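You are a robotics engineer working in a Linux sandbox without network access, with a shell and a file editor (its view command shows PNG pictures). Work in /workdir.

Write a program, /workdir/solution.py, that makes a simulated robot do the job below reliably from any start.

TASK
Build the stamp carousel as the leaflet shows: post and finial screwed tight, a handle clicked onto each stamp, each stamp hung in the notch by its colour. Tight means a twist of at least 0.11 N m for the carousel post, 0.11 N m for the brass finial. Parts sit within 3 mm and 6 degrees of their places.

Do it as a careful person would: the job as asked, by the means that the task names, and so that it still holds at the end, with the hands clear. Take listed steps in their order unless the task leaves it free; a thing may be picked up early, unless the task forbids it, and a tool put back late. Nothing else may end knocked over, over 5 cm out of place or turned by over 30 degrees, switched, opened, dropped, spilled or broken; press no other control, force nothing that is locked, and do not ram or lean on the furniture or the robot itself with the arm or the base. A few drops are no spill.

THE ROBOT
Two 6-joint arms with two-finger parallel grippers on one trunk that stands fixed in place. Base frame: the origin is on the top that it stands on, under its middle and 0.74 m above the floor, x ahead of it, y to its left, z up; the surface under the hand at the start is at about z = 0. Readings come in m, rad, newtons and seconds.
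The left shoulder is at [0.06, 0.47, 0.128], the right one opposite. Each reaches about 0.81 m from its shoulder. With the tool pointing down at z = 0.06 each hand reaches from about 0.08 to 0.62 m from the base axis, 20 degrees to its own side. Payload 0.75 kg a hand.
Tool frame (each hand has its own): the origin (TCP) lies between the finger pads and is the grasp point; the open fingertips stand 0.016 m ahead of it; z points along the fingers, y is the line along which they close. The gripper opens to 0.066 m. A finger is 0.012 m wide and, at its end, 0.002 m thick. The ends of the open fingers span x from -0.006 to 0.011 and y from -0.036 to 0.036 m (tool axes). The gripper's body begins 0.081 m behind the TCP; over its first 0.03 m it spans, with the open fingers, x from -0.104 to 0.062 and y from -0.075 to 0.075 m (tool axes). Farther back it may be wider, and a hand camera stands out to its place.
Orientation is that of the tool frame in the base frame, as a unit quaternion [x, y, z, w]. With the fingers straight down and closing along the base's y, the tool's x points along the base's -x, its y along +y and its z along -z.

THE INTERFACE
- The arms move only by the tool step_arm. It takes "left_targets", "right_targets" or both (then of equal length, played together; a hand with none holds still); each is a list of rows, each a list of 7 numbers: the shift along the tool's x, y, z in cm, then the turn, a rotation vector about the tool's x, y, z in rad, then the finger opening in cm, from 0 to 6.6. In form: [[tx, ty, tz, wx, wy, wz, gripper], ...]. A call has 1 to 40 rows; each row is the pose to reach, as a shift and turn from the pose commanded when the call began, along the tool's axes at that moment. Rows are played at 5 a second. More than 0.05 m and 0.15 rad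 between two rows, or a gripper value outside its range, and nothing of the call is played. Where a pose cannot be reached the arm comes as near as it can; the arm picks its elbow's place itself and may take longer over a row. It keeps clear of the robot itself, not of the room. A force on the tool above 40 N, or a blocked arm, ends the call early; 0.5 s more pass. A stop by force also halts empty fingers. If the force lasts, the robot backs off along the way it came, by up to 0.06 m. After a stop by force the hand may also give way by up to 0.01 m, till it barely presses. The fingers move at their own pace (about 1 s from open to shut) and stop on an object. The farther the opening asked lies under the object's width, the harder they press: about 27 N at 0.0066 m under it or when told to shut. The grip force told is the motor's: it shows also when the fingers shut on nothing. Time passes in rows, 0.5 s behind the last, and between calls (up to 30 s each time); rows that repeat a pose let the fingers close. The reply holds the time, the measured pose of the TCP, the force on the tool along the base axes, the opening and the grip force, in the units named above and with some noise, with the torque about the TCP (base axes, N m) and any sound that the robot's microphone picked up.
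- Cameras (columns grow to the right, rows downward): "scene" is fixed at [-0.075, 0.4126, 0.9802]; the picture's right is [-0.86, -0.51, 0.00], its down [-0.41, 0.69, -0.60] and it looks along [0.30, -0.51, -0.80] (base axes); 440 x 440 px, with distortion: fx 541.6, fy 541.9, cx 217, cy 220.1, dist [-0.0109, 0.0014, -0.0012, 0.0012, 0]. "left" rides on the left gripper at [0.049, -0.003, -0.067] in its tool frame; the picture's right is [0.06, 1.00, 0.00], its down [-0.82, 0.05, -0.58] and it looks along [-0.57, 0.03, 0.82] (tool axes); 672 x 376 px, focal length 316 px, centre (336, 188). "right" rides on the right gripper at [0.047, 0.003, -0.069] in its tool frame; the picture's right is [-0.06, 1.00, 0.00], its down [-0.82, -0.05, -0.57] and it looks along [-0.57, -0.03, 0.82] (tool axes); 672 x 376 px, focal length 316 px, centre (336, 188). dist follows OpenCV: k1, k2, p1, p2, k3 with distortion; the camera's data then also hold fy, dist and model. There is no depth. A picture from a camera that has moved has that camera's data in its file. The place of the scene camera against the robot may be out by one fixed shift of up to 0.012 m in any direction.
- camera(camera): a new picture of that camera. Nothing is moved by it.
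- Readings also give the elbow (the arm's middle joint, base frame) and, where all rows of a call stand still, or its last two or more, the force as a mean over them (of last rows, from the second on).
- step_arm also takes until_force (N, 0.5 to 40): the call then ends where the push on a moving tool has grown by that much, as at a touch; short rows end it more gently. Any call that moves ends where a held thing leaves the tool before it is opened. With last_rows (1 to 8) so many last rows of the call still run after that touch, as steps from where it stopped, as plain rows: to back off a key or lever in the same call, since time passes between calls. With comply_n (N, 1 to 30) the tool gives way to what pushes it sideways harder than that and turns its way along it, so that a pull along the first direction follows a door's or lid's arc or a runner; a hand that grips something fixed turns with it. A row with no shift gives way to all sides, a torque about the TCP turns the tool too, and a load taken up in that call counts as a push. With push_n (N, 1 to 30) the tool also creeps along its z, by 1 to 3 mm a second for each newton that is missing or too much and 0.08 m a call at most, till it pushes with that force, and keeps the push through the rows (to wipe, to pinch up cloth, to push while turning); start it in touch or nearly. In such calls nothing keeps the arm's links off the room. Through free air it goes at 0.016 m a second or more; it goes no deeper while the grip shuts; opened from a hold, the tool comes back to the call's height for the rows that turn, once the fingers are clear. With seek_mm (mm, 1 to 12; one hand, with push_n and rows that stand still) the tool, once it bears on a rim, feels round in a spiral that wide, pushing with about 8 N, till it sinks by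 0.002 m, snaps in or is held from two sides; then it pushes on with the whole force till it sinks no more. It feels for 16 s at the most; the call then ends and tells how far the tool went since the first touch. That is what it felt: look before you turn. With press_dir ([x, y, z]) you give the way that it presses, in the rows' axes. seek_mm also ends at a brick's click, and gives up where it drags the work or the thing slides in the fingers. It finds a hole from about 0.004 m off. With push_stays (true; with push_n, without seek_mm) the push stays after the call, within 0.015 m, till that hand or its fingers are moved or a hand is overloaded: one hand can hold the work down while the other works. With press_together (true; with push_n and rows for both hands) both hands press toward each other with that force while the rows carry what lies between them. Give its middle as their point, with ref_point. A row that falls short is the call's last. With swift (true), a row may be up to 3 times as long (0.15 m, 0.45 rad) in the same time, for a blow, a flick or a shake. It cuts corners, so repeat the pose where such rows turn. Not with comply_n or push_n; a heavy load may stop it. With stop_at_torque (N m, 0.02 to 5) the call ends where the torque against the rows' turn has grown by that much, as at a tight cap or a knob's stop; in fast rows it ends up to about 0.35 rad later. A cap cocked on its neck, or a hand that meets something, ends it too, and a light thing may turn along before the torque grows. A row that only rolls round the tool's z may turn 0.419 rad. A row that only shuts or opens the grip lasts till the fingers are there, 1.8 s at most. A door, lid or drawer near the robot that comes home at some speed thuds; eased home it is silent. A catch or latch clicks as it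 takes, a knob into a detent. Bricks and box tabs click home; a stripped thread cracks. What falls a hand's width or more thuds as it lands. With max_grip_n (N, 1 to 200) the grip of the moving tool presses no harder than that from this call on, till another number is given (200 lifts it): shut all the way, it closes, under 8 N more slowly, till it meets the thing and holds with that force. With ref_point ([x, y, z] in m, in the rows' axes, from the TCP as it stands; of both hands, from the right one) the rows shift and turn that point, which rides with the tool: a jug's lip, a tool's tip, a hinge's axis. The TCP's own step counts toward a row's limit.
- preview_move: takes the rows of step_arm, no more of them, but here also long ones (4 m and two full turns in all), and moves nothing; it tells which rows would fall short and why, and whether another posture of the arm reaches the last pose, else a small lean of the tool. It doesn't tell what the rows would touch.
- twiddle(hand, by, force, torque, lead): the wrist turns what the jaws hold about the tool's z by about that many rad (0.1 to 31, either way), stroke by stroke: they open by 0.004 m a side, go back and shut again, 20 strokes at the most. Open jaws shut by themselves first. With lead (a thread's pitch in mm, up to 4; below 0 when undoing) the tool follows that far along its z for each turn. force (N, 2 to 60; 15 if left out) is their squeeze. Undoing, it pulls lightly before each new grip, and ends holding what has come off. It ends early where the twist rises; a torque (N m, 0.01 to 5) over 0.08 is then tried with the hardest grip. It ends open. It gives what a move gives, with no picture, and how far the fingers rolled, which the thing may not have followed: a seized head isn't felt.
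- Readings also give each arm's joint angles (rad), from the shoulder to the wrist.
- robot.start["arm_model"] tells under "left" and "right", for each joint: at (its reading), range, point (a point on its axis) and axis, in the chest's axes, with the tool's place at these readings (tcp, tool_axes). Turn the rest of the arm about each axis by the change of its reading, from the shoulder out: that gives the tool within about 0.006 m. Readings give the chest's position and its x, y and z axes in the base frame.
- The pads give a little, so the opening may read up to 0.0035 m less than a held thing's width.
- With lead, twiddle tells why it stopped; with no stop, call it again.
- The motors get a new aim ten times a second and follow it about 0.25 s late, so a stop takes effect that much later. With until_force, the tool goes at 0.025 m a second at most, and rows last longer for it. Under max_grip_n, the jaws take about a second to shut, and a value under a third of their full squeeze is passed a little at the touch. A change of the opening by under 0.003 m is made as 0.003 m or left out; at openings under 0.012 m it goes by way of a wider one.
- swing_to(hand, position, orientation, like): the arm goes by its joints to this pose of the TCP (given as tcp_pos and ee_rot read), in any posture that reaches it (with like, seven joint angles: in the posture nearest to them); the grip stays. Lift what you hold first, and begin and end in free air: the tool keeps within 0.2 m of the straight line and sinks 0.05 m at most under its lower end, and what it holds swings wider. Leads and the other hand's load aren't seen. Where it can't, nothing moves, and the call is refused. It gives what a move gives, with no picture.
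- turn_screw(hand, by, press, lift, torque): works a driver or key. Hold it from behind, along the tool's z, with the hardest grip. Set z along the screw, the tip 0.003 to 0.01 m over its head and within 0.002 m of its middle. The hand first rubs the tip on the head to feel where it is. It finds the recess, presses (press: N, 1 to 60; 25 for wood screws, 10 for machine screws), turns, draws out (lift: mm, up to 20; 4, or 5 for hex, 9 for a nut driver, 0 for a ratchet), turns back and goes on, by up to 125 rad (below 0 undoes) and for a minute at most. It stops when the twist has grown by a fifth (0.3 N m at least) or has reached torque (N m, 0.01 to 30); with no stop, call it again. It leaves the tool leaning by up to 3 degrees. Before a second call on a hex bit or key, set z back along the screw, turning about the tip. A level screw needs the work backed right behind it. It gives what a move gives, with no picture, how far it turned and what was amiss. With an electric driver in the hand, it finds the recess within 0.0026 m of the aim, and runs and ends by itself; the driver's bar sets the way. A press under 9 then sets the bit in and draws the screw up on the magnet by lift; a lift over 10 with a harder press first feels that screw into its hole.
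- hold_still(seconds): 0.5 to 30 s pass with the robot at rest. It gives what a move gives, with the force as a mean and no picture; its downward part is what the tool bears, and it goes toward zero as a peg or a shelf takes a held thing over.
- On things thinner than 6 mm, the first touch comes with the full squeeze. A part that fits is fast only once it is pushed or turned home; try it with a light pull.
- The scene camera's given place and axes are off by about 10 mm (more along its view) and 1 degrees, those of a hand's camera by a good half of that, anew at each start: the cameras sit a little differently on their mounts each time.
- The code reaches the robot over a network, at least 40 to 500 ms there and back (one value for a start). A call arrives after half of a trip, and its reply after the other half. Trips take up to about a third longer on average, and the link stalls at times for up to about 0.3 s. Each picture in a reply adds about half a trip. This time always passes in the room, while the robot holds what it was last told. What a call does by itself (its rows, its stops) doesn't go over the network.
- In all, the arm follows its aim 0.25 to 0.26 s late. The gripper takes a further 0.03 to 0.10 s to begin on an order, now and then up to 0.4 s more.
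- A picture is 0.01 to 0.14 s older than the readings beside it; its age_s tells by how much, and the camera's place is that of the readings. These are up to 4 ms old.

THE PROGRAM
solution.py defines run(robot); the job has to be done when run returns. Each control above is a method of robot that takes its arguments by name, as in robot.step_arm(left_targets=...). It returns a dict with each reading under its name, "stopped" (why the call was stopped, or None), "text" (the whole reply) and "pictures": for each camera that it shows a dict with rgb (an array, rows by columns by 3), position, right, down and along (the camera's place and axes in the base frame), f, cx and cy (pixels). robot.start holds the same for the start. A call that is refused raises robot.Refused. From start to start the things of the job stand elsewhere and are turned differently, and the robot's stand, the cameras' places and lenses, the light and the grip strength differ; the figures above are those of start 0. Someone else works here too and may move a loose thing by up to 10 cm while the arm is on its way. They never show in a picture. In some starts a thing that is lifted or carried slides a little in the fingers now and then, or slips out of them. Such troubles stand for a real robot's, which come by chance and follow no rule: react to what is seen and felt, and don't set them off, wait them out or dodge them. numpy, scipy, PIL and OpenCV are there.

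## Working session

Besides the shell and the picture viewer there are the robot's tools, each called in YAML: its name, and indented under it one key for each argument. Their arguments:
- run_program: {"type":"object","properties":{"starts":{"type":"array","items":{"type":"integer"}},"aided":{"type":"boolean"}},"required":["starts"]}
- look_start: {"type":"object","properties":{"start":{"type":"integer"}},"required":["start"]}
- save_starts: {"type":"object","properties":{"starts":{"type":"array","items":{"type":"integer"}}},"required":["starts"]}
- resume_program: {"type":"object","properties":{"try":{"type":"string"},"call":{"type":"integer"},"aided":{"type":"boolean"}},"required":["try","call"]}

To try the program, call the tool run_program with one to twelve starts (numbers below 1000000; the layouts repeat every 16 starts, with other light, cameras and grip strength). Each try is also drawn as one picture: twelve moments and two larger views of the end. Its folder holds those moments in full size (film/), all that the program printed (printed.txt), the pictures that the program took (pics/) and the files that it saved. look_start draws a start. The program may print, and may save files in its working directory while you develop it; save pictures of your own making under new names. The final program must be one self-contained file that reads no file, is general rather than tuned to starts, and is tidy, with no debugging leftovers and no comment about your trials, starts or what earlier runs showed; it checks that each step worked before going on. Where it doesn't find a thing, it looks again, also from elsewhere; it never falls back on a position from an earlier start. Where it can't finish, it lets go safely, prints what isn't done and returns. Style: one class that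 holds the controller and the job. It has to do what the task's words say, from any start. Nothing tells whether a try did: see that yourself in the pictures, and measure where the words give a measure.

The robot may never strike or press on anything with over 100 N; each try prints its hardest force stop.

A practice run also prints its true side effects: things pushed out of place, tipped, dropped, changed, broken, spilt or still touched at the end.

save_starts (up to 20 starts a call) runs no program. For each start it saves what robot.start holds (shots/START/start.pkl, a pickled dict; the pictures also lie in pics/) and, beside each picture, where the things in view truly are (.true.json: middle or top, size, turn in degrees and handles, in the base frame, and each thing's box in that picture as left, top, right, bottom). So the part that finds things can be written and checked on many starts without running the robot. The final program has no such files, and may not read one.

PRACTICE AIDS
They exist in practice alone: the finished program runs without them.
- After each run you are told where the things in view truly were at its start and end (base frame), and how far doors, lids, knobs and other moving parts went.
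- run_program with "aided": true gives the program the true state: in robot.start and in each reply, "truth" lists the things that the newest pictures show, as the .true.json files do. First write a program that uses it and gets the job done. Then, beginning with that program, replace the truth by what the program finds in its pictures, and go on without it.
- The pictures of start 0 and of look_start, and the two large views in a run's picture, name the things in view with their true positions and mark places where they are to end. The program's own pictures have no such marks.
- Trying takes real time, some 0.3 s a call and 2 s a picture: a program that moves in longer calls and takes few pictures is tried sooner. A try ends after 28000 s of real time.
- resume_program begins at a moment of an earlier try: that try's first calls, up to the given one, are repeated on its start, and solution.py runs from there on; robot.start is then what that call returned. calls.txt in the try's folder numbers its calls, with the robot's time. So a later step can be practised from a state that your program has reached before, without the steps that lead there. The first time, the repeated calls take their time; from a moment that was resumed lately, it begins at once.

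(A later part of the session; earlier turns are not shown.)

View /workdir/v/m.png

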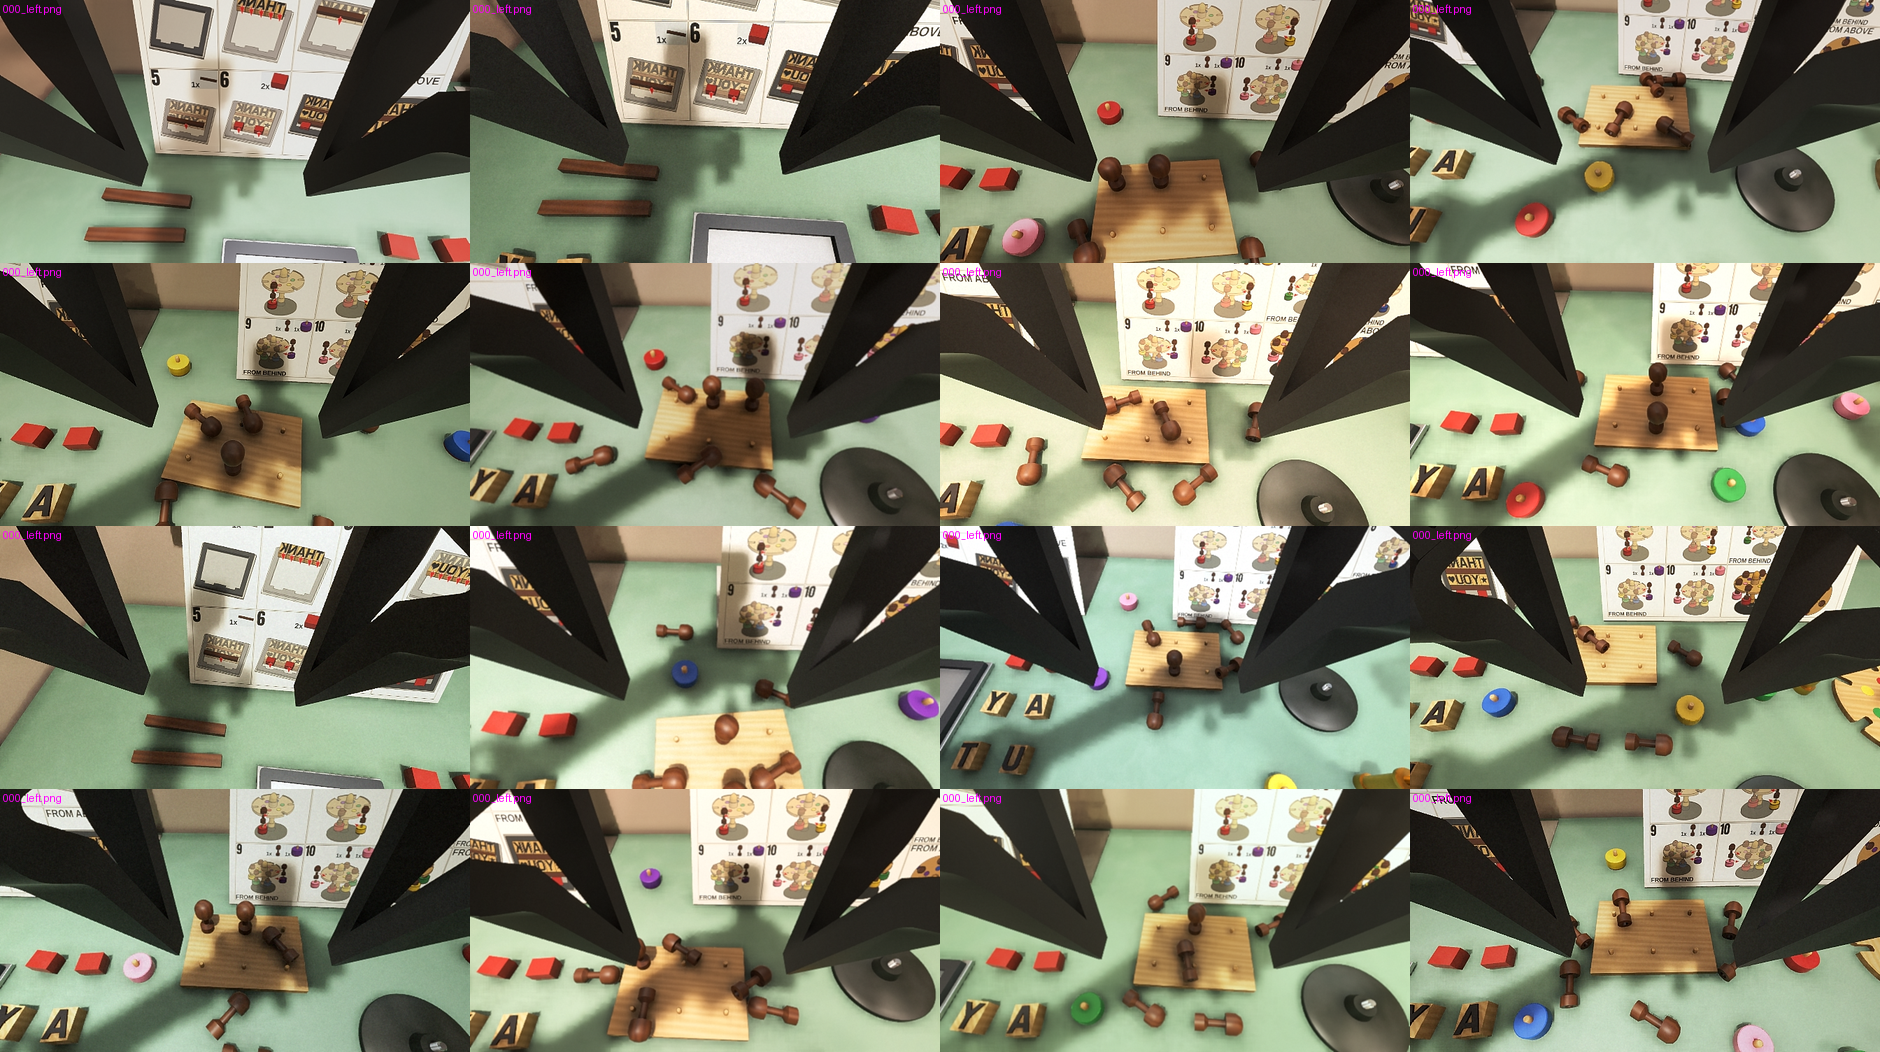

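```bash
cd /workdir; cat > dev.py <<'EOF'
"""development helpers (recording, simple motion)"""
import numpy as np, pickle, time, cv2
from scipy.spatial.transform import Rotation as Rot
DOWN=np.array([[-1,0,0],[0,1,0],[0,0,-1.]])
def ori(yaw=0,pitch=0,roll=0):
    return Rot.from_euler('z',yaw,degrees=True).as_matrix()@Rot.from_euler('y',-pitch,degrees=True).as_matrix()@DOWN@Rot.from_euler('z',roll,degrees=True).as_matrix()
def pack(r):
    r=dict(r); pics={}
    for k,p in (r.get('pictures') or {}).items():
        p=dict(p); p['png']=cv2.imencode('.png',p.pop('rgb')[:,:,::-1])[1].tobytes(); pics[k]=p
    r['pictures']=pics
    return r
def unpack(r):
    for p in r.get('pictures',{}).values():
        if 'png' in p: p['rgb']=cv2.imdecode(np.frombuffer(p.pop('png'),np.uint8),1)[:,:,::-1].copy()
    return r
def load(path):
    out=[]
    with open(path,'rb') as f:
        while True:
            try: n,k,r=pickle.load(f)
            except EOFError: break
            out.append((n,k,unpack(r) if isinstance(r,dict) else r))
    return out
class Rec:
    def __init__(s,robot):
        s.r=robot; s.start=robot.start; s.Refused=robot.Refused; s.f=open('log.pkl','wb'); pickle.dump(('start',{},pack(robot.start)),s.f); s.n=0
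    def note(s,k,v): pickle.dump(('note',k,[v]),s.f); s.f.flush()
    def __getattr__(s,name):
        def call(**kw):
            s.n+=1
            r=getattr(s.r,name)(**kw); pickle.dump((name,kw,pack(r)),s.f); s.f.flush(); return r
        return call
class Bot:
    def __init__(s,robot):
        s.r=Rec(robot); s.st=robot.start
        s.cmd={h:s.meas(h) for h in ('left','right')}; s.g={h:s.st[h+'_grip_width']*100 if s.st[h+'_gripper_force']<5 else 0 for h in ('left','right')}
    def meas(s,h): return np.array(s.st[h+'_tcp_pos']),Rot.from_quat(s.st[h+'_ee_rot']).as_matrix()
    def rows(s,h,poses,g=None):
        p0,R0=s.cmd[h]
        if g is not None: s.g[h]=g
        return [[float(x) for x in list(R0.T@(p-p0)*100)+list(Rot.from_matrix(R0.T@R).as_rotvec())+[min(6.6,s.g[h])]] for p,R in poses]
    def path(s,h,p,R,step=0.035,astep=0.14):
        p0,R0=s.cmd[h]; p=np.array(p,float); w=Rot.from_matrix(R0.T@R).as_rotvec()
        n=int(max(1,np.ceil(np.linalg.norm(p-p0)/step),np.ceil(np.linalg.norm(w)/astep)))
        return [(p0+(p-p0)*(i+1)/n,R0@Rot.from_rotvec(w*(i+1)/n).as_matrix()) for i in range(n)]
    def play(s,h,poses,g=None,**kw):
        s.st=s.r.step_arm(**{h+'_targets':s.rows(h,poses,g)},**kw); s.cmd[h]=poses[-1]
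        s.r.note('cmd',(h,poses[-1]))
        if s.st['stopped']: print('STOP',s.st['stopped']); s.cmd[h]=s.meas(h)
        return s.st
    def go(s,h,p,R=None,g=None,hold=1,step=0.035,**kw):
        P=s.path(h,p,s.cmd[h][1] if R is None else R,step)
        return s.play(h,P+[P[-1]]*hold,g,**kw)
    def grip(s,h,g,**kw): return s.play(h,[s.cmd[h]],g,**kw)
    def cam(s,c): return s.r.camera(camera=c)
    def err(s,h):
        p,R=s.meas(h); return np.r_[(p-s.cmd[h][0])*1000,np.degrees(Rot.from_matrix(R@s.cmd[h][1].T).as_rotvec())].round(2)
EOF
cat > solution.py <<'EOF'
import sys; sys.path.insert(0,'/workdir')
from dev import *
np.set_printoptions(precision=2,suppress=True,linewidth=200)
def run(robot):
    b=Bot(robot); rng=np.random.default_rng(0)
    b.go('left',[0.25,0.35,0.25],ori(0))
    for h,sg in (('right',-1),('left',1)):
        sh=np.array([0.06,0.47*sg])
        b.go(h,[0.25,0.1*sg,0.22],ori(-40*sg))
        for g in (4.4,2.5,1.0,0,6.6):
            b.grip(h,g); c=b.cam(h); print(g,b.st[h+'_grip_width'],b.st[h+'_gripper_force'],c['taken'])
        for i in range(22):
            while True:
                p=np.array([rng.uniform(0.15,0.42),rng.uniform(-0.35,0.05) if sg<0 else rng.uniform(-0.1,0.2),rng.uniform(0.15,0.22)])
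                if 0.25<np.linalg.norm(p[:2]-sh)<0.56: break
            az=np.degrees(np.arctan2(*(p[:2]-sh)[::-1]))
            R=ori(az,rng.uniform(-15,10),rng.uniform(-80,80))
            b.go(h,p,R); b.cam(h); print(h,p,b.err(h),b.st[h+'_contact_force'])
        p=np.array([0.25,-0.1 if sg<0 else 0.05,0.16]);R=ori(-30*sg,-10)
        for d in ([3,0,0,0],[-3,0,0,0],[0,3,0,0],[0,-3,0,0],[0,0,3,0],[0,0,-1,10]):
            b.go(h,p+np.array(d[:3])*0.01,ori(-30*sg,-10+d[3],d[3])); b.go(h,p,R); b.cam(h); print('rep',d,b.err(h),b.st[h+'_contact_force'])
        if h=='right':
            for ax in range(3):
                for k in [1,2,3,4,5,6,5,4,3,2,1,0]:
                    b.go(h,p+np.eye(3)[ax]*k*0.002,R,hold=0); print('fine',ax,k*2,(b.meas(h)[0]-p)*1000,b.err(h)[3:],b.st[h+'_contact_force'])
            r=b.r.hold_still(seconds=3); b.st=r; print('held',(b.meas(h)[0]-p)*1000)
        b.go(h,[0.25,0.4*sg,0.25],ori(0))
EOF
```

```text
(no output)
```

run_program:
  starts: [0,3]
  aided: true

```text
start 0: the program ran to its end; ended at 203 s after 186 calls; force stops 0; side effects: none; picture: runs/004_start0/film.png
truly, at the start (base frame, m): carousel foot middle [0.264, -0.175, 0.019], turned 45.0 degrees; carousel wheel middle [0.423, -0.415, 0.012], turned 5.0 degrees; red stamp block middle [0.218, -0.015, 0.015], turned 58.0 degrees; yellow stamp block middle [0.277, 0.067, 0.015], turned -104.0 degrees; green stamp block middle [0.165, -0.31, 0.015], turned 108.0 degrees; blue stamp block middle [0.198, 0.078, 0.015], turned -26.0 degrees; purple stamp block middle [0.199, 0.152, 0.015], turned -133.0 degrees; pink stamp block middle [0.455, 0.105, 0.015], turned -94.0 degrees; carousel post middle [0.259, -0.339, 0.053], turned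 105.0 degrees; brass finial middle [0.289, -0.423, 0.014], turned -102.0 degrees; stamp handle middle [0.418, 0.02, 0.022], turned 13.0 degrees; stamp handle middle [0.356, 0.0, 0.012], turned 159.0 degrees; stamp handle middle [0.415, -0.115, 0.012], turned -99.0 degrees; stamp handle middle [0.544, 0.075, 0.011], turned 159.0 degrees; stamp handle middle [0.465, -0.011, 0.038], turned 90.0 degrees; stamp handle middle [0.48, -0.158, 0.011], turned -60.0 degrees
truly, at the end (base frame, m): carousel foot middle [0.264, -0.175, 0.019], turned 45.0 degrees; carousel wheel middle [0.423, -0.415, 0.012], turned 5.0 degrees; red stamp block middle [0.218, -0.015, 0.015], turned 58.0 degrees; yellow stamp block middle [0.277, 0.067, 0.015], turned -104.0 degrees; green stamp block middle [0.165, -0.31, 0.015], turned 108.0 degrees; blue stamp block middle [0.198, 0.078, 0.015], turned -26.0 degrees; purple stamp block middle [0.199, 0.152, 0.015], turned -133.0 degrees; pink stamp block middle [0.455, 0.105, 0.015], turned -94.0 degrees; carousel post middle [0.259, -0.339, 0.053], turned 105.0 degrees; brass finial middle [0.289, -0.423, 0.014], turned -102.0 degrees; stamp handle middle [0.418, 0.02, 0.022], turned 13.0 degrees; stamp handle middle [0.356, 0.0, 0.012], turned 159.0 degrees; stamp handle middle [0.415, -0.115, 0.012], turned -99.0 degrees; stamp handle middle [0.544, 0.075, 0.011], turned 159.0 degrees; stamp handle middle [0.465, -0.011, 0.038], turned 90.0 degrees; stamp handle middle [0.48, -0.158, 0.011], turned -60.0 degrees
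, 1.0]
fine 2 4 [14.7 -9.3 -2.6] [-1.23 -0.03 -1.3 ] [2.5, 5.7, 0.6]
fine 2 2 [ 14.1 -10.3  -6.2] [-1.26  0.08 -1.3 ] [2.3, 6.0, 2.0]
fine 2 0 [ 14.1 -10.1  -8. ] [-1.23 -0.03 -1.3 ] [2.9, 5.9, 0.7]
held [ 14.1 -10.4  -7.9]
4.4 0.044 0.1 
2.5 0.0251 0.0 
1.0 0.01 0.1 
0 0.0 21.5 
6.6 0.0659 0.1 
left [0.22 0.17 0.17] [ 2.45 -0.04 -7.31  1.32 -0.17 -0.31] [2.6, -5.9, 0.5]
left [0.31 0.07 0.21] [-0.35  1.57 -3.98  0.85 -0.3  -0.15] [-3.5, 5.4, -3.4]
left [0.26 0.15 0.19] [ 1.42  0.06 -8.16  1.44  0.05  0.17] [3.5, -3.9, 1.6]
left [0.3  0.08 0.21] [ 0.59  2.02 -2.58  0.64 -0.55  0.23] [-4.7, 6.7, -1.9]
left [0.26 0.15 0.15] [ 1.35  1.86 -7.4   1.63  0.32 -0.34] [3.5, -5.3, 1.2]
left [ 0.33 -0.02  0.2 ] [ 2.29  2.45 -3.69  0.93 -0.48  0.24] [-4.0, 8.4, -3.9]
left [0.27 0.05 0.22] [  1.06  -1.55 -12.05   1.83   0.05   0.11] [4.1, -7.4, 2.1]
left [0.22 0.16 0.21] [ 2.04 -1.44 -7.19  1.18 -0.29 -0.16] [2.6, -4.8, 0.4]
left [0.39 0.14 0.2 ] [-0.13  2.8  -3.25  0.9   0.   -0.02] [-3.4, 4.1, -1.8]
left [0.35 0.16 0.17] [-0.63  2.59 -0.7   0.81 -0.39 -0.32] [-4.6, 4.0, -1.8]
left [0.4  0.07 0.19] [-3.77  8.48 -0.68 -0.25 -0.5  -2.02] [-0.6, 0.6, 0.7]
left [0.41 0.08 0.17] [ -4.13   8.14 -17.08   1.67   0.85  -1.56] [4.3, -4.3, -0.4]
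left [0.2  0.07 0.19] [ -3.48  15.79 -12.26   1.31   0.27  -2.11] [2.5, -4.5, 0.9]
left [0.28 0.12 0.16] [-3.89 14.77 -4.91  0.39 -0.06 -2.12] [-2.1, 4.3, -1.5]
left [0.39 0.04 0.21] [-6.85 11.91 -6.18  0.8  -0.23 -1.81] [-5.0, 6.3, -3.2]
left [0.38 0.09 0.18] [-3.09  9.88 -2.76  0.05 -0.19 -2.14] [0.3, -0.8, 1.9]
left [0.24 0.11 0.18] [ -3.46  16.14 -11.22   1.55   0.01  -1.61] [2.5, -5.2, 0.8]
left [0.18 0.07 0.16] [ -2.74  17.57 -11.01   1.56  -0.1   -2.17] [1.6, -4.7, 2.0]
left [0.37 0.04 0.21] [-3.55 11.52 -7.15  0.41 -0.25 -1.58] [-4.6, 5.6, -2.5]
left [ 0.25 -0.    0.22] [ -7.19  13.04 -15.98   2.02   0.32  -2.42] [3.8, -8.8, 2.1]
left [0.26 0.16 0.16] [-0.91 13.44 -9.98  1.01  0.31 -1.59] [2.1, -3.8, 0.4]
left [0.21 0.01 0.18] [-6.44 18.71 -6.82  0.68 -0.27 -1.91] [-1.8, 5.6, -2.2]
rep [3, 0, 0, 0] [ -7.5   13.9  -13.     1.51   0.34  -2.05] [3.7, -7.0, 0.7]
rep [-3, 0, 0, 0] [-5.9  16.9  -3.4   0.57 -0.26 -1.5 ] [-3.8, 6.1, -2.3]
rep [0, 3, 0, 0] [-5.3  16.4  -6.    0.62 -0.38 -1.88] [-2.5, 5.0, -1.6]
rep [0, -3, 0, 0] [ -6.1   13.7  -14.7    1.66   0.29  -1.59] [3.3, -7.7, 0.2]
rep [0, 0, 3, 0] [ -5.7   13.3  -10.1    1.22   0.05  -1.79] [1.7, -3.8, 1.4]
rep [0, 0, -1, 10] [-4.9  17.1  -5.7   0.54 -0.11 -2.22] [-2.3, 5.6, -1.8]

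start 3: the program ran to its end; ended at 232 s after 186 calls; force stops 0; side effects: none; picture: runs/004_start3/film.png
truly, at the start (base frame, m): carousel foot middle [0.357, -0.179, 0.019], turned -93.0 degrees; carousel wheel middle [0.355, -0.38, 0.012], turned -45.0 degrees; red stamp block middle [0.282, 0.123, 0.015], turned 125.0 degrees; yellow stamp block middle [0.341, 0.059, 0.015], turned 76.0 degrees; blue stamp block middle [0.172, -0.173, 0.015], turned -10.0 degrees; pink stamp block middle [0.479, -0.154, 0.015], turned 9.0 degrees; carousel post middle [0.181, -0.26, 0.053], turned 66.0 degrees; brass finial middle [0.083, -0.303, 0.014], turned 61.0 degrees; stamp handle middle [0.423, 0.116, 0.016], turned 1.0 degrees; stamp handle middle [0.428, 0.045, 0.021], turned 84.0 degrees; stamp handle middle [0.412, -0.035, 0.022], turned -42.0 degrees; stamp handle middle [0.485, 0.201, 0.011], turned 120.0 degrees; stamp handle middle [0.506, 0.005, 0.016], turned -55.0 degrees; stamp handle middle [0.518, -0.027, 0.016], turned 19.0 degrees; peg board middle [0.448, 0.023, 0.009], turned -87.0 degrees; letter u block middle [0.265, 0.255, 0.012], turned -88.0 degrees
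truly, at the end (base frame, m): carousel foot middle [0.357, -0.179, 0.019], turned -93.0 degrees; carousel wheel middle [0.355, -0.38, 0.012], turned -45.0 degrees; red stamp block middle [0.282, 0.123, 0.015], turned 125.0 degrees; yellow stamp block middle [0.341, 0.059, 0.015], turned 76.0 degrees; green stamp block middle [0.214, 0.065, 0.015], turned 141.0 degrees; blue stamp block middle [0.172, -0.173, 0.015], turned -10.0 degrees; purple stamp block middle [0.231, -0.077, 0.015], turned -168.0 degrees; pink stamp block middle [0.479, -0.154, 0.015], turned 9.0 degrees; carousel post middle [0.181, -0.26, 0.053], turned 66.0 degrees; brass finial middle [0.083, -0.303, 0.014], turned 61.0 degrees; stamp handle middle [0.423, 0.116, 0.016], turned 1.0 degrees; stamp handle middle [0.428, 0.045, 0.021], turned 84.0 degrees; stamp handle middle [0.412, -0.035, 0.022], turned -42.0 degrees; stamp handle middle [0.485, 0.201, 0.011], turned 120.0 degrees; stamp handle middle [0.506, 0.005, 0.016], turned -55.0 degrees; stamp handle middle [0.518, -0.027, 0.016], turned 19.0 degrees
.3, 1.4]
fine 2 6 [14.2 -9.  -1.6] [-1.03  0.16 -1.19] [2.5, 5.0, 1.4]
fine 2 4 [14.2 -9.1 -3.1] [-1.03  0.16 -1.19] [2.6, 4.7, 1.8]
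fine 2 2 [14.4 -8.8 -3.4] [-0.85 -0.04 -1.11] [1.6, 3.7, 0.7]
fine 2 0 [14.4 -8.8 -6.2] [-0.86 -0.04 -1.22] [2.6, 3.8, 1.4]
held [14.2 -9.  -6.3]
4.4 0.044 0.1 
2.5 0.025 0.1 
1.0 0.01 0.0 
0 0.0 25.6 
6.6 0.066 0.0 
left [0.22 0.17 0.17] [-2.15  0.96 -4.31  0.23  0.22 -0.19] [2.4, -4.2, 1.2]
left [0.31 0.07 0.21] [-2.65  3.47  0.12 -0.41 -0.14 -0.15] [-3.5, 5.3, -3.1]
left [0.26 0.15 0.19] [-1.88 -0.14 -4.46  0.27  0.2   0.18] [3.3, -4.4, 0.7]
left [0.3  0.08 0.21] [-0.21  2.62  2.72 -0.44 -0.11  0.11] [-3.5, 5.2, -1.9]
left [0.26 0.15 0.15] [-1.25 -2.44 -4.4   0.26  0.31 -0.07] [2.7, -4.3, 0.4]
left [ 0.33 -0.02  0.2 ] [ 1.79  2.05  3.21 -0.33  0.02  0.51] [-4.1, 7.9, -3.8]
left [0.27 0.05 0.22] [ 3.36 -0.15 -5.85  0.61  0.42  0.44] [3.3, -6.8, 2.7]
left [0.22 0.16 0.21] [-0.56 -1.04  0.51  0.06 -0.03  0.  ] [2.0, -5.7, 1.2]
left [0.39 0.14 0.2 ] [-1.93  3.6   1.35 -0.22  0.24  0.07] [-3.9, 2.3, -1.6]
left [0.35 0.16 0.17] [-0.03  1.59  0.9  -0.67 -0.28 -0.14] [-4.0, 3.7, -0.8]
left [0.4  0.07 0.19] [-6.47  9.38  0.92 -0.92  0.24 -2.19] [-3.6, 4.4, -1.7]
left [0.41 0.08 0.17] [-6.83  9.04 -3.28 -0.64  0.77 -2.09] [-1.9, 2.7, -0.8]
left [0.2  0.07 0.19] [-5.48 17.09 -6.36  0.29  0.63 -2.17] [1.1, -5.4, 0.7]
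left [0.28 0.12 0.16] [-6.99 15.37 -1.71 -0.91  0.15 -2.21] [-2.9, 2.6, -1.7]
left [0.39 0.04 0.21] [-7.95 12.81 -1.08 -0.72  0.33 -2.11] [-5.2, 5.9, -2.1]
left [0.38 0.09 0.18] [-4.59 10.58 -0.26 -0.89 -0.02 -2.49] [1.8, -1.4, 1.9]
left [0.24 0.11 0.18] [-4.06 17.44 -3.62 -0.09  0.55 -1.9 ] [3.3, -4.5, 1.2]
left [0.18 0.07 0.16] [-4.74 17.77 -6.11  0.06  0.57 -2.21] [2.0, -5.2, 0.5]
left [0.37 0.04 0.21] [-6.85 15.72  1.15 -0.63  0.46 -2.  ] [-5.7, 5.7, -2.9]
left [ 0.25 -0.    0.22] [-7.09 18.34 -9.68  0.81  0.96 -2.46] [3.1, -8.2, 2.9]
left [0.26 0.16 0.16] [-3.31 16.04 -5.88 -0.24  0.76 -2.03] [2.8, -4.7, 1.2]
left [0.21 0.01 0.18] [-7.94 21.71 -1.12 -0.67  0.09 -2.37] [-1.4, 6.2, -2.1]
rep [3, 0, 0, 0] [ -5.8   16.9  -10.5    0.43   0.4   -2.33] [3.4, -6.1, 1.7]
rep [-3, 0, 0, 0] [-3.2  20.7  -0.3  -0.69  0.09 -1.98] [-2.3, 4.7, -1.6]
rep [0, 3, 0, 0] [-5.   16.9   1.7  -0.67 -0.14 -2.35] [-2.4, 5.6, -1.2]
rep [0, -3, 0, 0] [-6.8  14.9  -7.3   0.29  0.66 -2.06] [3.6, -5.9, 1.3]
rep [0, 0, 3, 0] [-7.2  15.2  -2.7  -0.13  0.42 -2.04] [2.3, -3.8, 1.2]
rep [0, 0, -1, 10] [-7.5 17.2  0.8 -0.6  0.2 -2.6] [-3.1, 4.9, -1.8]
```

```bash
cd /workdir; ls runs; cat runs/004*/printed.txt
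```

```text
002_start1
003_start0
004_start0
004_start3
4.4 0.044 0.0 
2.5 0.0251 0.0 
1.0 0.01 0.0 
0 0.0 21.6 
6.6 0.0659 0.1 
right [ 0.32 -0.24  0.15] [ 3.12 -1.21  0.73 -0.15 -0.29  0.35] [2.7, 1.2, 1.0]
right [ 0.4  -0.11  0.2 ] [-1.04 -1.95 -1.06 -0.29  0.01  0.21] [-5.0, -6.1, -3.7]
right [ 0.37 -0.35  0.21] [ 0.82  2.7  -2.72 -0.1   0.38 -0.11] [4.6, 2.1, 0.5]
right [ 0.2  -0.    0.19] [ 0.47  1.23 -3.1  -0.62 -0.33 -0.35] [-2.5, -8.0, -2.7]
right [ 0.32 -0.1   0.18] [ 0.46  1.45 -8.26 -1.27  0.57  0.23] [4.2, 5.1, 0.9]
right [ 0.34 -0.09  0.2 ] [ 1.6  -1.88 -1.19 -0.57 -0.02 -0.43] [-4.5, -6.1, -2.7]
right [ 0.34 -0.14  0.17] [ 1.5   1.86 -7.62 -1.15  0.48  0.01] [4.4, 5.9, -0.1]
right [ 0.4  -0.21  0.19] [-0.19  0.28  0.39 -0.25  0.02 -0.04] [-4.6, -2.5, -2.7]
right [ 0.24 -0.19  0.21] [ 2.26  1.35 -3.32 -0.6  -0.31 -0.14] [2.7, 3.4, -0.3]
right [ 0.17 -0.02  0.21] [ 0.12 -0.56 -1.9  -0.67 -0.24  0.04] [-1.8, -7.1, -3.5]
right [ 0.17 -0.22  0.16] [-1.11  0.75 -2.62 -0.93 -0.35 -0.16] [0.8, 4.1, 1.5]
right [ 0.23 -0.08  0.16] [-1.15 -3.9  -2.87 -1.08 -0.25 -0.13] [-3.4, -4.2, -1.5]
right [ 0.18 -0.1   0.21] [ 2.02 -2.54 -1.7  -0.44 -0.73  0.22] [-0.6, -4.7, -2.3]
right [ 0.28 -0.18  0.19] [ 1.63  0.61 -2.21 -1.16  0.02 -0.08] [3.4, 3.7, 1.1]
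right [ 0.27 -0.05  0.18] [-0.21 -2.09 -2.62 -0.68 -0.45 -0.27] [-2.8, -6.0, -2.0]
right [ 0.26 -0.06  0.2 ] [ 0.14  2.01 -9.38 -1.6  -0.01 -0.11] [2.3, 5.8, 0.3]
right [ 0.15 -0.    0.22] [16.23 -7.96 -6.28 -0.8  -0.57 -1.24] [-0.7, -5.2, -2.7]
right [ 0.28 -0.26  0.21] [12.3  -9.55 -2.63 -0.64 -0.03 -1.17] [2.1, 3.2, 1.2]
right [ 0.3  -0.17  0.22] [ 12.99 -13.4   -2.37  -0.53  -0.18  -1.23] [-3.6, -4.0, -1.8]
right [ 0.32 -0.34  0.2 ] [  9.02 -11.25  -6.25  -0.38   0.3   -1.17] [4.7, 2.9, 1.3]
right [0.29 0.02 0.15] [ 17.56 -14.24  -4.53  -0.97  -0.37  -1.67] [-4.5, -5.6, -1.4]
right [ 0.24 -0.18  0.22] [14.14 -8.02 -6.22 -0.92 -0.36 -1.25] [2.7, 4.8, 1.0]
rep [3, 0, 0, 0] [ 16.2  -10.3   -9.8   -1.7    0.09  -0.91] [3.8, 6.0, 1.3]
rep [-3, 0, 0, 0] [ 13.2  -11.8   -3.8   -0.66  -0.35  -1.22] [-3.1, -5.2, -1.3]
rep [0, 3, 0, 0] [15.5  -7.8  -9.9  -1.53  0.26 -1.15] [4.3, 5.3, 1.1]
rep [0, -3, 0, 0] [ 13.2  -12.3   -1.8   -0.61  -0.45  -1.  ] [-3.1, -4.2, -0.8]
rep [0, 0, 3, 0] [ 14.4  -10.2    1.2   -0.47  -0.66  -1.36] [-0.2, 1.4, 2.3]
rep [0, 0, -1, 10] [ 12.7  -12.1   -2.2   -0.41  -0.4   -1.24] [-4.1, -3.5, -1.5]
fine 0 2 [ 14.7 -11.5  -2. ] [-0.41 -0.4  -1.24] [-3.0, -5.2, -1.0]
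fine 0 4 [ 16.5 -11.6  -1.6] [-0.3  -0.37 -1.25] [-2.5, -3.9, -1.4]
fine 0 6 [ 17.6 -11.4  -1.5] [-0.3  -0.37 -1.25] [-3.9, -3.8, -1.1]
fine 0 8 [ 19.6 -11.5  -1.4] [-0.33 -0.26 -1.25] [-3.6, -4.5, -1.1]
fine 0 10 [ 21.1 -12.1  -1.7] [-0.44 -0.29 -1.24] [-3.4, -4.9, -1.2]
fine 0 12 [ 24.4 -11.8  -1.6] [-0.33 -0.26 -1.25] [-3.0, -3.8, -2.0]
fine 0 10 [ 24.4 -11.7  -1.5] [-0.33 -0.26 -1.25] [-0.9, -1.3, 0.4]
fine 0 8 [ 24.4 -11.7  -1.6] [-0.45 -0.3  -1.38] [-0.2, 0.3, 0.1]
fine 0 6 [ 22.2 -11.3  -3.5] [-0.56 -0.32 -1.34] [2.1, 3.0, 1.4]
fine 0 4 [ 19.8 -11.   -4.9] [-0.73 -0.13 -1.34] [1.7, 3.2, 1.6]
fine 0 2 [ 18.6 -11.3  -6. ] [-0.99 -0.08 -1.43] [2.5, 4.7, 1.8]
fine 0 0 [ 16.2 -10.9  -6.9] [-1.1  -0.11 -1.42] [2.7, 4.6, 0.5]
fine 1 2 [ 15.9 -10.7  -6.8] [-1.1  -0.11 -1.42] [0.2, -0.1, -1.7]
fine 1 4 [15.8 -9.8 -6.2] [-1.1  -0.11 -1.42] [-1.9, -3.7, -1.7]
fine 1 6 [15.1 -8.  -4.2] [-0.71 -0.24 -1.44] [-2.4, -5.1, -0.9]
fine 1 8 [16.2 -6.1 -2.6] [-0.54 -0.44 -1.48] [-2.9, -4.2, -2.0]
fine 1 10 [15.5 -4.2 -2.9] [-0.65 -0.47 -1.47] [-2.5, -5.2, -2.5]
fine 1 12 [15.3 -2.3 -2.6] [-0.65 -0.47 -1.47] [-2.5, -5.8, -1.0]
fine 1 10 [15.6 -1.8 -2.6] [-0.65 -0.47 -1.47] [-0.2, -1.5, -0.2]
fine 1 8 [15.5 -1.8 -2.7] [-0.65 -0.47 -1.47] [1.0, 1.7, 1.0]
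fine 1 6 [14.8 -3.4 -5.1] [-1.07 -0.22 -1.42] [2.4, 3.6, 2.0]
fine 1 4 [13.9 -5.3 -8. ] [-1.38  0.05 -1.41] [2.9, 5.2, 0.6]
fine 1 2 [13.7 -6.8 -9.7] [-1.52  0.13 -1.4 ] [3.7, 5.2, 0.7]
fine 1 0 [13.6 -8.6 -9.4] [-1.41  0.16 -1.41] [4.0, 5.8, 0.4]
fine 2 2 [13.7 -8.8 -9.3] [-1.41  0.16 -1.41] [3.3, 5.2, -1.0]
fine 2 4 [13.2 -9.8 -8.4] [-1.55  0.24 -1.4 ] [1.4, 2.4, -2.2]
fine 2 6 [ 13.3 -10.8  -7.5] [-1.83  0.41 -1.36] [-0.6, 0.3, -3.3]
fine 2 8 [ 13.6 -10.9  -5.3] [-1.83  0.41 -1.36] [0.5, 0.8, -2.1]
fine 2 10 [ 13.6 -10.9  -3.8] [-1.83  0.41 -1.36] [-0.3, 0.4, -2.4]
fine 2 12 [ 13.9 -10.7  -1.2] [-1.82  0.42 -1.25] [0.4, 0.3, -3.3]
fine 2 10 [ 14.1 -10.4  -0.9] [-1.68  0.34 -1.25] [2.1, 3.9, -0.7]
fine 2 8 [14.4 -9.5 -1. ] [-1.4   0.17 -1.3 ] [2.8, 4.5, 1.1]
fine 2 6 [14.7 -9.2 -1.9] [-1.26  0.08 -1.3 ] [3.3, 5.3, 1.0]
fine 2 4 [14.7 -9.3 -2.6] [-1.23 -0.03 -1.3 ] [2.5, 5.7, 0.6]
fine 2 2 [ 14.1 -10.3  -6.2] [-1.26  0.08 -1.3 ] [2.3, 6.0, 2.0]
fine 2 0 [ 14.1 -10.1  -8. ] [-1.23 -0.03 -1.3 ] [2.9, 5.9, 0.7]
held [ 14.1 -10.4  -7.9]
4.4 0.044 0.1 
2.5 0.0251 0.0 
1.0 0.01 0.1 
0 0.0 21.5 
6.6 0.0659 0.1 
left [0.22 0.17 0.17] [ 2.45 -0.04 -7.31  1.32 -0.17 -0.31] [2.6, -5.9, 0.5]
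left [0.31 0.07 0.21] [-0.35  1.57 -3.98  0.85 -0.3  -0.15] [-3.5, 5.4, -3.4]
left [0.26 0.15 0.19] [ 1.42  0.06 -8.16  1.44  0.05  0.17] [3.5, -3.9, 1.6]
left [0.3  0.08 0.21] [ 0.59  2.02 -2.58  0.64 -0.55  0.23] [-4.7, 6.7, -1.9]
left [0.26 0.15 0.15] [ 1.35  1.86 -7.4   1.63  0.32 -0.34] [3.5, -5.3, 1.2]
left [ 0.33 -0.02  0.2 ] [ 2.29  2.45 -3.69  0.93 -0.48  0.24] [-4.0, 8.4, -3.9]
left [0.27 0.05 0.22] [  1.06  -1.55 -12.05   1.83   0.05   0.11] [4.1, -7.4, 2.1]
left [0.22 0.16 0.21] [ 2.04 -1.44 -7.19  1.18 -0.29 -0.16] [2.6, -4.8, 0.4]
left [0.39 0.14 0.2 ] [-0.13  2.8  -3.25  0.9   0.   -0.02] [-3.4, 4.1, -1.8]
left [0.35 0.16 0.17] [-0.63  2.59 -0.7   0.81 -0.39 -0.32] [-4.6, 4.0, -1.8]
left [0.4  0.07 0.19] [-3.77  8.48 -0.68 -0.25 -0.5  -2.02] [-0.6, 0.6, 0.7]
left [0.41 0.08 0.17] [ -4.13   8.14 -17.08   1.67   0.85  -1.56] [4.3, -4.3, -0.4]
left [0.2  0.07 0.19] [ -3.48  15.79 -12.26   1.31   0.27  -2.11] [2.5, -4.5, 0.9]
left [0.28 0.12 0.16] [-3.89 14.77 -4.91  0.39 -0.06 -2.12] [-2.1, 4.3, -1.5]
left [0.39 0.04 0.21] [-6.85 11.91 -6.18  0.8  -0.23 -1.81] [-5.0, 6.3, -3.2]
left [0.38 0.09 0.18] [-3.09  9.88 -2.76  0.05 -0.19 -2.14] [0.3, -0.8, 1.9]
left [0.24 0.11 0.18] [ -3.46  16.14 -11.22   1.55   0.01  -1.61] [2.5, -5.2, 0.8]
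left [0.18 0.07 0.16] [ -2.74  17.57 -11.01   1.56  -0.1   -2.17] [1.6, -4.7, 2.0]
left [0.37 0.04 0.21] [-3.55 11.52 -7.15  0.41 -0.25 -1.58] [-4.6, 5.6, -2.5]
left [ 0.25 -0.    0.22] [ -7.19  13.04 -15.98   2.02   0.32  -2.42] [3.8, -8.8, 2.1]
left [0.26 0.16 0.16] [-0.91 13.44 -9.98  1.01  0.31 -1.59] [2.1, -3.8, 0.4]
left [0.21 0.01 0.18] [-6.44 18.71 -6.82  0.68 -0.27 -1.91] [-1.8, 5.6, -2.2]
rep [3, 0, 0, 0] [ -7.5   13.9  -13.     1.51   0.34  -2.05] [3.7, -7.0, 0.7]
rep [-3, 0, 0, 0] [-5.9  16.9  -3.4   0.57 -0.26 -1.5 ] [-3.8, 6.1, -2.3]
rep [0, 3, 0, 0] [-5.3  16.4  -6.    0.62 -0.38 -1.88] [-2.5, 5.0, -1.6]
rep [0, -3, 0, 0] [ -6.1   13.7  -14.7    1.66   0.29  -1.59] [3.3, -7.7, 0.2]
rep [0, 0, 3, 0] [ -5.7   13.3  -10.1    1.22   0.05  -1.79] [1.7, -3.8, 1.4]
rep [0, 0, -1, 10] [-4.9  17.1  -5.7   0.54 -0.11 -2.22] [-2.3, 5.6, -1.8]
4.4 0.044 0.0 
2.5 0.025 0.1 
1.0 0.01 0.1 
0 0.0 26.0 
6.6 0.066 0.0 
right [ 0.32 -0.24  0.15] [ 1.02  1.69  0.13 -0.22  0.07  0.44] [3.1, 2.4, 0.5]
right [ 0.4  -0.11  0.2 ] [-1.44  0.45  0.44  0.09  0.17  0.2 ] [-5.1, -5.4, -3.9]
right [ 0.37 -0.35  0.21] [ 3.42  3.7  -2.52  0.25  0.34 -0.03] [4.7, 2.1, 1.0]
right [ 0.2  -0.    0.19] [-0.93  0.83 -2.2  -0.28 -0.33 -0.11] [-2.1, -7.8, -3.4]
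right [ 0.32 -0.1   0.18] [-0.34  1.05 -7.26 -1.14  0.65  0.35] [3.7, 5.1, 0.8]
right [ 0.34 -0.09  0.2 ] [ 1.4   0.12  0.21 -0.12 -0.18 -0.37] [-2.8, -5.3, -3.1]
right [ 0.34 -0.14  0.17] [-0.3   2.26 -7.12 -1.01  0.59  0.58] [4.3, 5.7, 0.0]
right [ 0.4  -0.21  0.19] [-1.49  0.28  0.79 -0.01 -0.05 -0.16] [-4.4, -3.8, -1.6]
right [ 0.24 -0.19  0.21] [ 3.46  2.55 -3.72 -0.3  -0.08  0.05] [3.3, 4.1, 0.4]
right [ 0.17 -0.02  0.21] [-1.18  0.44 -1.8  -0.42 -0.29  0.38] [-1.8, -7.3, -2.7]
right [ 0.17 -0.22  0.16] [-0.01  1.55 -2.02 -0.74 -0.08  0.17] [1.3, 3.6, -0.1]
right [ 0.23 -0.08  0.16] [-0.25 -1.1  -0.07 -0.61 -0.59  0.03] [-1.7, -3.5, -0.3]
right [ 0.18 -0.1   0.21] [ 1.22 -2.54 -1.4  -0.55 -0.51 -0.02] [-1.1, -3.3, -1.5]
right [ 0.28 -0.18  0.19] [ 2.03  1.31 -3.11 -1.05  0.1   0.18] [3.2, 3.9, 0.4]
right [ 0.27 -0.05  0.18] [-0.31  1.21 -1.82 -0.   -0.35 -0.17] [-2.2, -5.8, -1.9]
right [ 0.26 -0.06  0.2 ] [-0.66  2.21 -9.58 -1.46  0.02  0.25] [2.6, 6.6, 1.6]
right [ 0.15 -0.    0.22] [16.23 -9.86 -4.68 -0.44 -0.61 -1.13] [-1.1, -5.6, -1.7]
right [ 0.28 -0.26  0.21] [ 12.1  -10.45  -5.73  -0.47  -0.03  -1.32] [2.7, 3.4, 1.0]
right [ 0.3  -0.17  0.22] [ 12.29 -12.3   -0.17  -0.    -0.56  -1.  ] [-3.2, -3.9, -2.2]
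right [ 0.32 -0.34  0.2 ] [ 7.32 -8.75 -1.35 -0.11  0.5  -1.1 ] [2.7, 1.7, 1.1]
right [0.29 0.02 0.15] [ 18.46 -11.34  -3.13  -0.59  -0.65  -1.78] [-2.7, -3.5, -1.0]
right [ 0.24 -0.18  0.22] [11.74 -4.22 -5.32 -0.6  -0.18 -0.93] [3.4, 3.9, 0.3]
rep [3, 0, 0, 0] [15.4  -9.6  -8.1  -1.41  0.29 -1.05] [3.7, 5.7, 0.2]
rep [-3, 0, 0, 0] [ 13.5  -12.5    0.4   -0.35  -0.27  -1.5 ] [-2.4, -5.0, -1.1]
rep [0, 3, 0, 0] [ 12.7   -9.9  -10.2   -1.35   0.42  -1.31] [4.1, 5.5, 1.3]
rep [0, -3, 0, 0] [ 13.9  -12.3   -1.7   -0.4   -0.39  -1.13] [-2.6, -4.4, -1.2]
rep [0, 0, 3, 0] [ 12.8  -10.2    0.9   -0.13  -0.56  -1.25] [0.4, 0.8, 1.9]
rep [0, 0, -1, 10] [ 12.6  -10.5   -2.7   -0.3   -0.37  -1.25] [-3.1, -4.4, -1.6]
fine 0 2 [ 14.7 -10.3  -2.5] [-0.44 -0.29 -1.24] [-2.5, -3.4, -1.4]
fine 0 4 [ 16.7 -10.7  -2.3] [-0.33 -0.26 -1.25] [-3.4, -3.8, -1.8]
fine 0 6 [ 18.9 -10.1  -1.7] [-0.33 -0.26 -1.25] [-3.6, -4.3, -1.2]
fine 0 8 [ 20.3 -10.2  -2.3] [-0.32 -0.25 -1.14] [-2.7, -4.6, -2.1]
fine 0 10 [ 21.4 -10.1  -2. ] [-0.21 -0.23 -1.15] [-2.7, -3.5, -1.1]
fine 0 12 [ 22.9 -10.5  -1.6] [-0.24 -0.12 -1.15] [-2.1, -3.7, -0.7]
fine 0 10 [ 23.  -10.4  -1.6] [-0.24 -0.12 -1.15] [-1.0, -2.6, 0.0]
fine 0 8 [ 23.  -10.4  -1.7] [-0.24 -0.12 -1.15] [0.3, 2.4, 1.4]
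fine 0 6 [ 22.2 -10.4  -2.2] [-0.35 -0.14 -1.14] [1.5, 1.4, 2.1]
fine 0 4 [ 19.7 -10.5  -4.3] [-0.64  0.01 -1.24] [2.7, 2.8, 0.5]
fine 0 2 [17.2 -9.8 -5.7] [-0.75 -0.02 -1.23] [3.1, 4.0, 1.9]
fine 0 0 [ 16.  -10.8  -8.1] [-1.17  0.23 -1.21] [3.7, 4.4, 0.9]
fine 1 2 [14.3 -9.7 -8.2] [-1.11  0.01 -1.2 ] [-0.9, 0.1, -0.9]
fine 1 4 [14.4 -7.5 -5.9] [-0.72 -0.13 -1.23] [-1.2, -3.3, -2.5]
fine 1 6 [15.4 -5.5 -2.2] [-0.31 -0.37 -1.36] [-2.6, -3.7, -1.2]
fine 1 8 [15.9 -3.9 -1.8] [-0.31 -0.37 -1.36] [-2.5, -5.3, -1.8]
fine 1 10 [16.  -1.4 -1.8] [-0.3  -0.37 -1.25] [-2.2, -5.1, -1.6]
fine 1 12 [15.3  0.8 -1.7] [-0.38 -0.51 -1.23] [-1.9, -5.4, -2.1]
fine 1 10 [15.3  0.8 -1.7] [-0.38 -0.51 -1.23] [0.2, 0.3, 1.5]
fine 1 8 [14.3 -0.4 -3.3] [-0.69 -0.24 -1.22] [2.1, 2.5, 1.3]
fine 1 6 [13.5 -2.4 -7.2] [-0.96 -0.07 -1.1 ] [3.4, 4.0, 0.7]
fine 1 4 [14.1 -4.5 -9.2] [-1.27  0.21 -1.06] [3.4, 5.0, -0.2]
fine 1 2 [14.5 -6.8 -9.5] [-1.42  0.29 -1.16] [3.6, 6.3, 0.6]
fine 1 0 [14.7 -8.1 -9.8] [-1.42  0.29 -1.16] [2.8, 6.3, 0.8]
fine 2 2 [14.5 -8.4 -8.8] [-1.28  0.2  -1.2 ] [2.8, 4.8, -0.5]
fine 2 4 [14.  -9.1 -8. ] [-1.42  0.29 -1.16] [1.0, 2.8, -2.7]
fine 2 6 [13.9 -9.8 -7.2] [-1.53  0.26 -1.15] [0.4, 1.5, -2.4]
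fine 2 8 [ 13.6 -10.   -5.4] [-1.56  0.37 -1.15] [0.5, 0.8, -2.9]
fine 2 10 [ 13.5 -10.2  -3.1] [-1.55  0.37 -1.04] [0.9, 1.4, -3.0]
fine 2 12 [14.  -9.7  0.1] [-1.44  0.4  -1.05] [-0.2, 1.6, -2.2]
fine 2 10 [14.  -9.6  0.5] [-1.41  0.29 -1.05] [2.0, 3.3, -1.1]
fine 2 8 [14.2 -9.   0.4] [-1.14  0.13 -1.18] [3.6, 4.3, 1.4]
fine 2 6 [14.2 -9.  -1.6] [-1.03  0.16 -1.19] [2.5, 5.0, 1.4]
fine 2 4 [14.2 -9.1 -3.1] [-1.03  0.16 -1.19] [2.6, 4.7, 1.8]
fine 2 2 [14.4 -8.8 -3.4] [-0.85 -0.04 -1.11] [1.6, 3.7, 0.7]
fine 2 0 [14.4 -8.8 -6.2] [-0.86 -0.04 -1.22] [2.6, 3.8, 1.4]
held [14.2 -9.  -6.3]
4.4 0.044 0.1 
2.5 0.025 0.1 
1.0 0.01 0.0 
0 0.0 25.6 
6.6 0.066 0.0 
left [0.22 0.17 0.17] [-2.15  0.96 -4.31  0.23  0.22 -0.19] [2.4, -4.2, 1.2]
left [0.31 0.07 0.21] [-2.65  3.47  0.12 -0.41 -0.14 -0.15] [-3.5, 5.3, -3.1]
left [0.26 0.15 0.19] [-1.88 -0.14 -4.46  0.27  0.2   0.18] [3.3, -4.4, 0.7]
left [0.3  0.08 0.21] [-0.21  2.62  2.72 -0.44 -0.11  0.11] [-3.5, 5.2, -1.9]
left [0.26 0.15 0.15] [-1.25 -2.44 -4.4   0.26  0.31 -0.07] [2.7, -4.3, 0.4]
left [ 0.33 -0.02  0.2 ] [ 1.79  2.05  3.21 -0.33  0.02  0.51] [-4.1, 7.9, -3.8]
left [0.27 0.05 0.22] [ 3.36 -0.15 -5.85  0.61  0.42  0.44] [3.3, -6.8, 2.7]
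left [0.22 0.16 0.21] [-0.56 -1.04  0.51  0.06 -0.03  0.  ] [2.0, -5.7, 1.2]
left [0.39 0.14 0.2 ] [-1.93  3.6   1.35 -0.22  0.24  0.07] [-3.9, 2.3, -1.6]
left [0.35 0.16 0.17] [-0.03  1.59  0.9  -0.67 -0.28 -0.14] [-4.0, 3.7, -0.8]
left [0.4  0.07 0.19] [-6.47  9.38  0.92 -0.92  0.24 -2.19] [-3.6, 4.4, -1.7]
left [0.41 0.08 0.17] [-6.83  9.04 -3.28 -0.64  0.77 -2.09] [-1.9, 2.7, -0.8]
left [0.2  0.07 0.19] [-5.48 17.09 -6.36  0.29  0.63 -2.17] [1.1, -5.4, 0.7]
left [0.28 0.12 0.16] [-6.99 15.37 -1.71 -0.91  0.15 -2.21] [-2.9, 2.6, -1.7]
left [0.39 0.04 0.21] [-7.95 12.81 -1.08 -0.72  0.33 -2.11] [-5.2, 5.9, -2.1]
left [0.38 0.09 0.18] [-4.59 10.58 -0.26 -0.89 -0.02 -2.49] [1.8, -1.4, 1.9]
left [0.24 0.11 0.18] [-4.06 17.44 -3.62 -0.09  0.55 -1.9 ] [3.3, -4.5, 1.2]
left [0.18 0.07 0.16] [-4.74 17.77 -6.11  0.06  0.57 -2.21] [2.0, -5.2, 0.5]
left [0.37 0.04 0.21] [-6.85 15.72  1.15 -0.63  0.46 -2.  ] [-5.7, 5.7, -2.9]
left [ 0.25 -0.    0.22] [-7.09 18.34 -9.68  0.81  0.96 -2.46] [3.1, -8.2, 2.9]
left [0.26 0.16 0.16] [-3.31 16.04 -5.88 -0.24  0.76 -2.03] [2.8, -4.7, 1.2]
left [0.21 0.01 0.18] [-7.94 21.71 -1.12 -0.67  0.09 -2.37] [-1.4, 6.2, -2.1]
rep [3, 0, 0, 0] [ -5.8   16.9  -10.5    0.43   0.4   -2.33] [3.4, -6.1, 1.7]
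rep [-3, 0, 0, 0] [-3.2  20.7  -0.3  -0.69  0.09 -1.98] [-2.3, 4.7, -1.6]
rep [0, 3, 0, 0] [-5.   16.9   1.7  -0.67 -0.14 -2.35] [-2.4, 5.6, -1.2]
rep [0, -3, 0, 0] [-6.8  14.9  -7.3   0.29  0.66 -2.06] [3.6, -5.9, 1.3]
rep [0, 0, 3, 0] [-7.2  15.2  -2.7  -0.13  0.42 -2.04] [2.3, -3.8, 1.2]
rep [0, 0, -1, 10] [-7.5 17.2  0.8 -0.6  0.2 -2.6] [-3.1, 4.9, -1.8]
```

```bash
cd /workdir; cat > an1.py <<'EOF'
import sys,pickle
from dev import *; from kin import *
from scipy.optimize import least_squares
np.set_printoptions(precision=2,suppress=True,linewidth=200)
th=np.linspace(0,2*np.pi,48,endpoint=False)
def ring(r,z): return np.c_[r*np.cos(th),r*np.sin(th),z+0*th]
M={'block':np.r_[ring(.018,0),ring(.018,.017),ring(.0035,.029)],'foot':np.r_[ring(.06,0),ring(.06,.006),ring(.004,.038)],'wheel':np.r_[ring(.075,0),ring(.075,.008)],
   'post':np.r_[ring(.012,0),ring(.013,.075),ring(.004,.106)],'finial':np.r_[ring(.012,0),ring(.012,.012),ring(.003,.027)]}
def campose(p): return np.array(p['position']),Rot.from_matrix(np.array([p['right'],p['down'],p['along']]).T).as_matrix()
def boxes(t,R,T):
    o=[]
    for P,b in T:
        X=(P-t)@R; u=X[:,:2]/X[:,2:]*316.4+[336,188]
        o.append(np.r_[u.min(0),u.max(0)]-b)
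    return np.concatenate(o)
out={}
for run in sys.argv[1:]:
    L=load(f'runs/{run}/log.pkl'); st=L[0][2]; D=[]
    for n,k,r in L:
        if n=='step_arm': st=r
        if n!='camera': continue
        h=k['camera']; p=r['pictures'][h]; t,R=campose(p); T=[]
        tr=r['truth']
        if isinstance(tr,dict): tr=tr.get(h,tr)
        if isinstance(tr,dict): tr=tr['things']
        for x in tr:
            key=[m for m in M if m in x['name'] and 'letter' not in x['name']]
            b=x.get('box'); 
            if isinstance(b,dict): b=b.get(h)
            if key and b: T.append((M[key[0]]+np.r_[x['centre'][:2],0],np.array(b,float)))
        D.append((h,t,R,T,np.array(st[h+'_joint angles'])[IDX],st))
    if not D[10][3]: print(r['truth'])
    print([len(d[3]) for d in D])
    out[run]=D
pickle.dump(out,open('an1.pkl','wb'))
EOF
python3 an1.py 004_start0 004_start3 | cut -c1-600
```

```text
Traceback (most recent call last):
  File "/workdir/an1.py", line 32, in <module>
    if not D[10][3]: print(r['truth'])
                           ~^^^^^^^^^
TypeError: list indices must be integers or slices, not str
```

```bash
cd /workdir; python3 -c "
from dev import *
L=load('runs/004_start0/log.pkl')
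c=[r for n,k,r in L if n=='camera'][10]
print(str(c['truth'])[:900]); print(c['taken'],c['text'])
"; sed -i "s/if not D\[10\]\[3\].*//" an1.py
```

```text
[{'name': 'carousel foot', 'centre': [0.264, -0.175, 0.019], 'size': [0.12, 0.12, 0.038], 'yaw': 45.0, 'tilt': 0, 'foot_top_z': [0.0, 0.038]}, {'name': 'carousel wheel', 'centre': [0.423, -0.415, 0.012], 'size': [0.151, 0.151, 0.024], 'yaw': 5.0, 'tilt': 0, 'foot_top_z': [0.0, 0.024]}, {'name': 'red stamp block', 'centre': [0.218, -0.015, 0.015], 'size': [0.036, 0.036, 0.029], 'yaw': 58.0, 'tilt': 0, 'foot_top_z': [0.0, 0.029]}, {'name': 'yellow stamp block', 'centre': [0.277, 0.067, 0.015], 'size': [0.036, 0.036, 0.029], 'yaw': -104.0, 'tilt': 0, 'foot_top_z': [0.0, 0.029]}, {'name': 'green stamp block', 'centre': [0.165, -0.31, 0.015], 'size': [0.036, 0.036, 0.029], 'yaw': 108.0, 'tilt': 0, 'foot_top_z': [0.0, 0.029]}, {'name': 'blue stamp block', 'centre': [0.198, 0.078, 0.015], 'size': [0.036, 0.036, 0.029], 'yaw': -26.0, 'tilt': 0, 'foot_top_z': [0.0, 0.029]}, {'name': 'purple stamp
 taken
```

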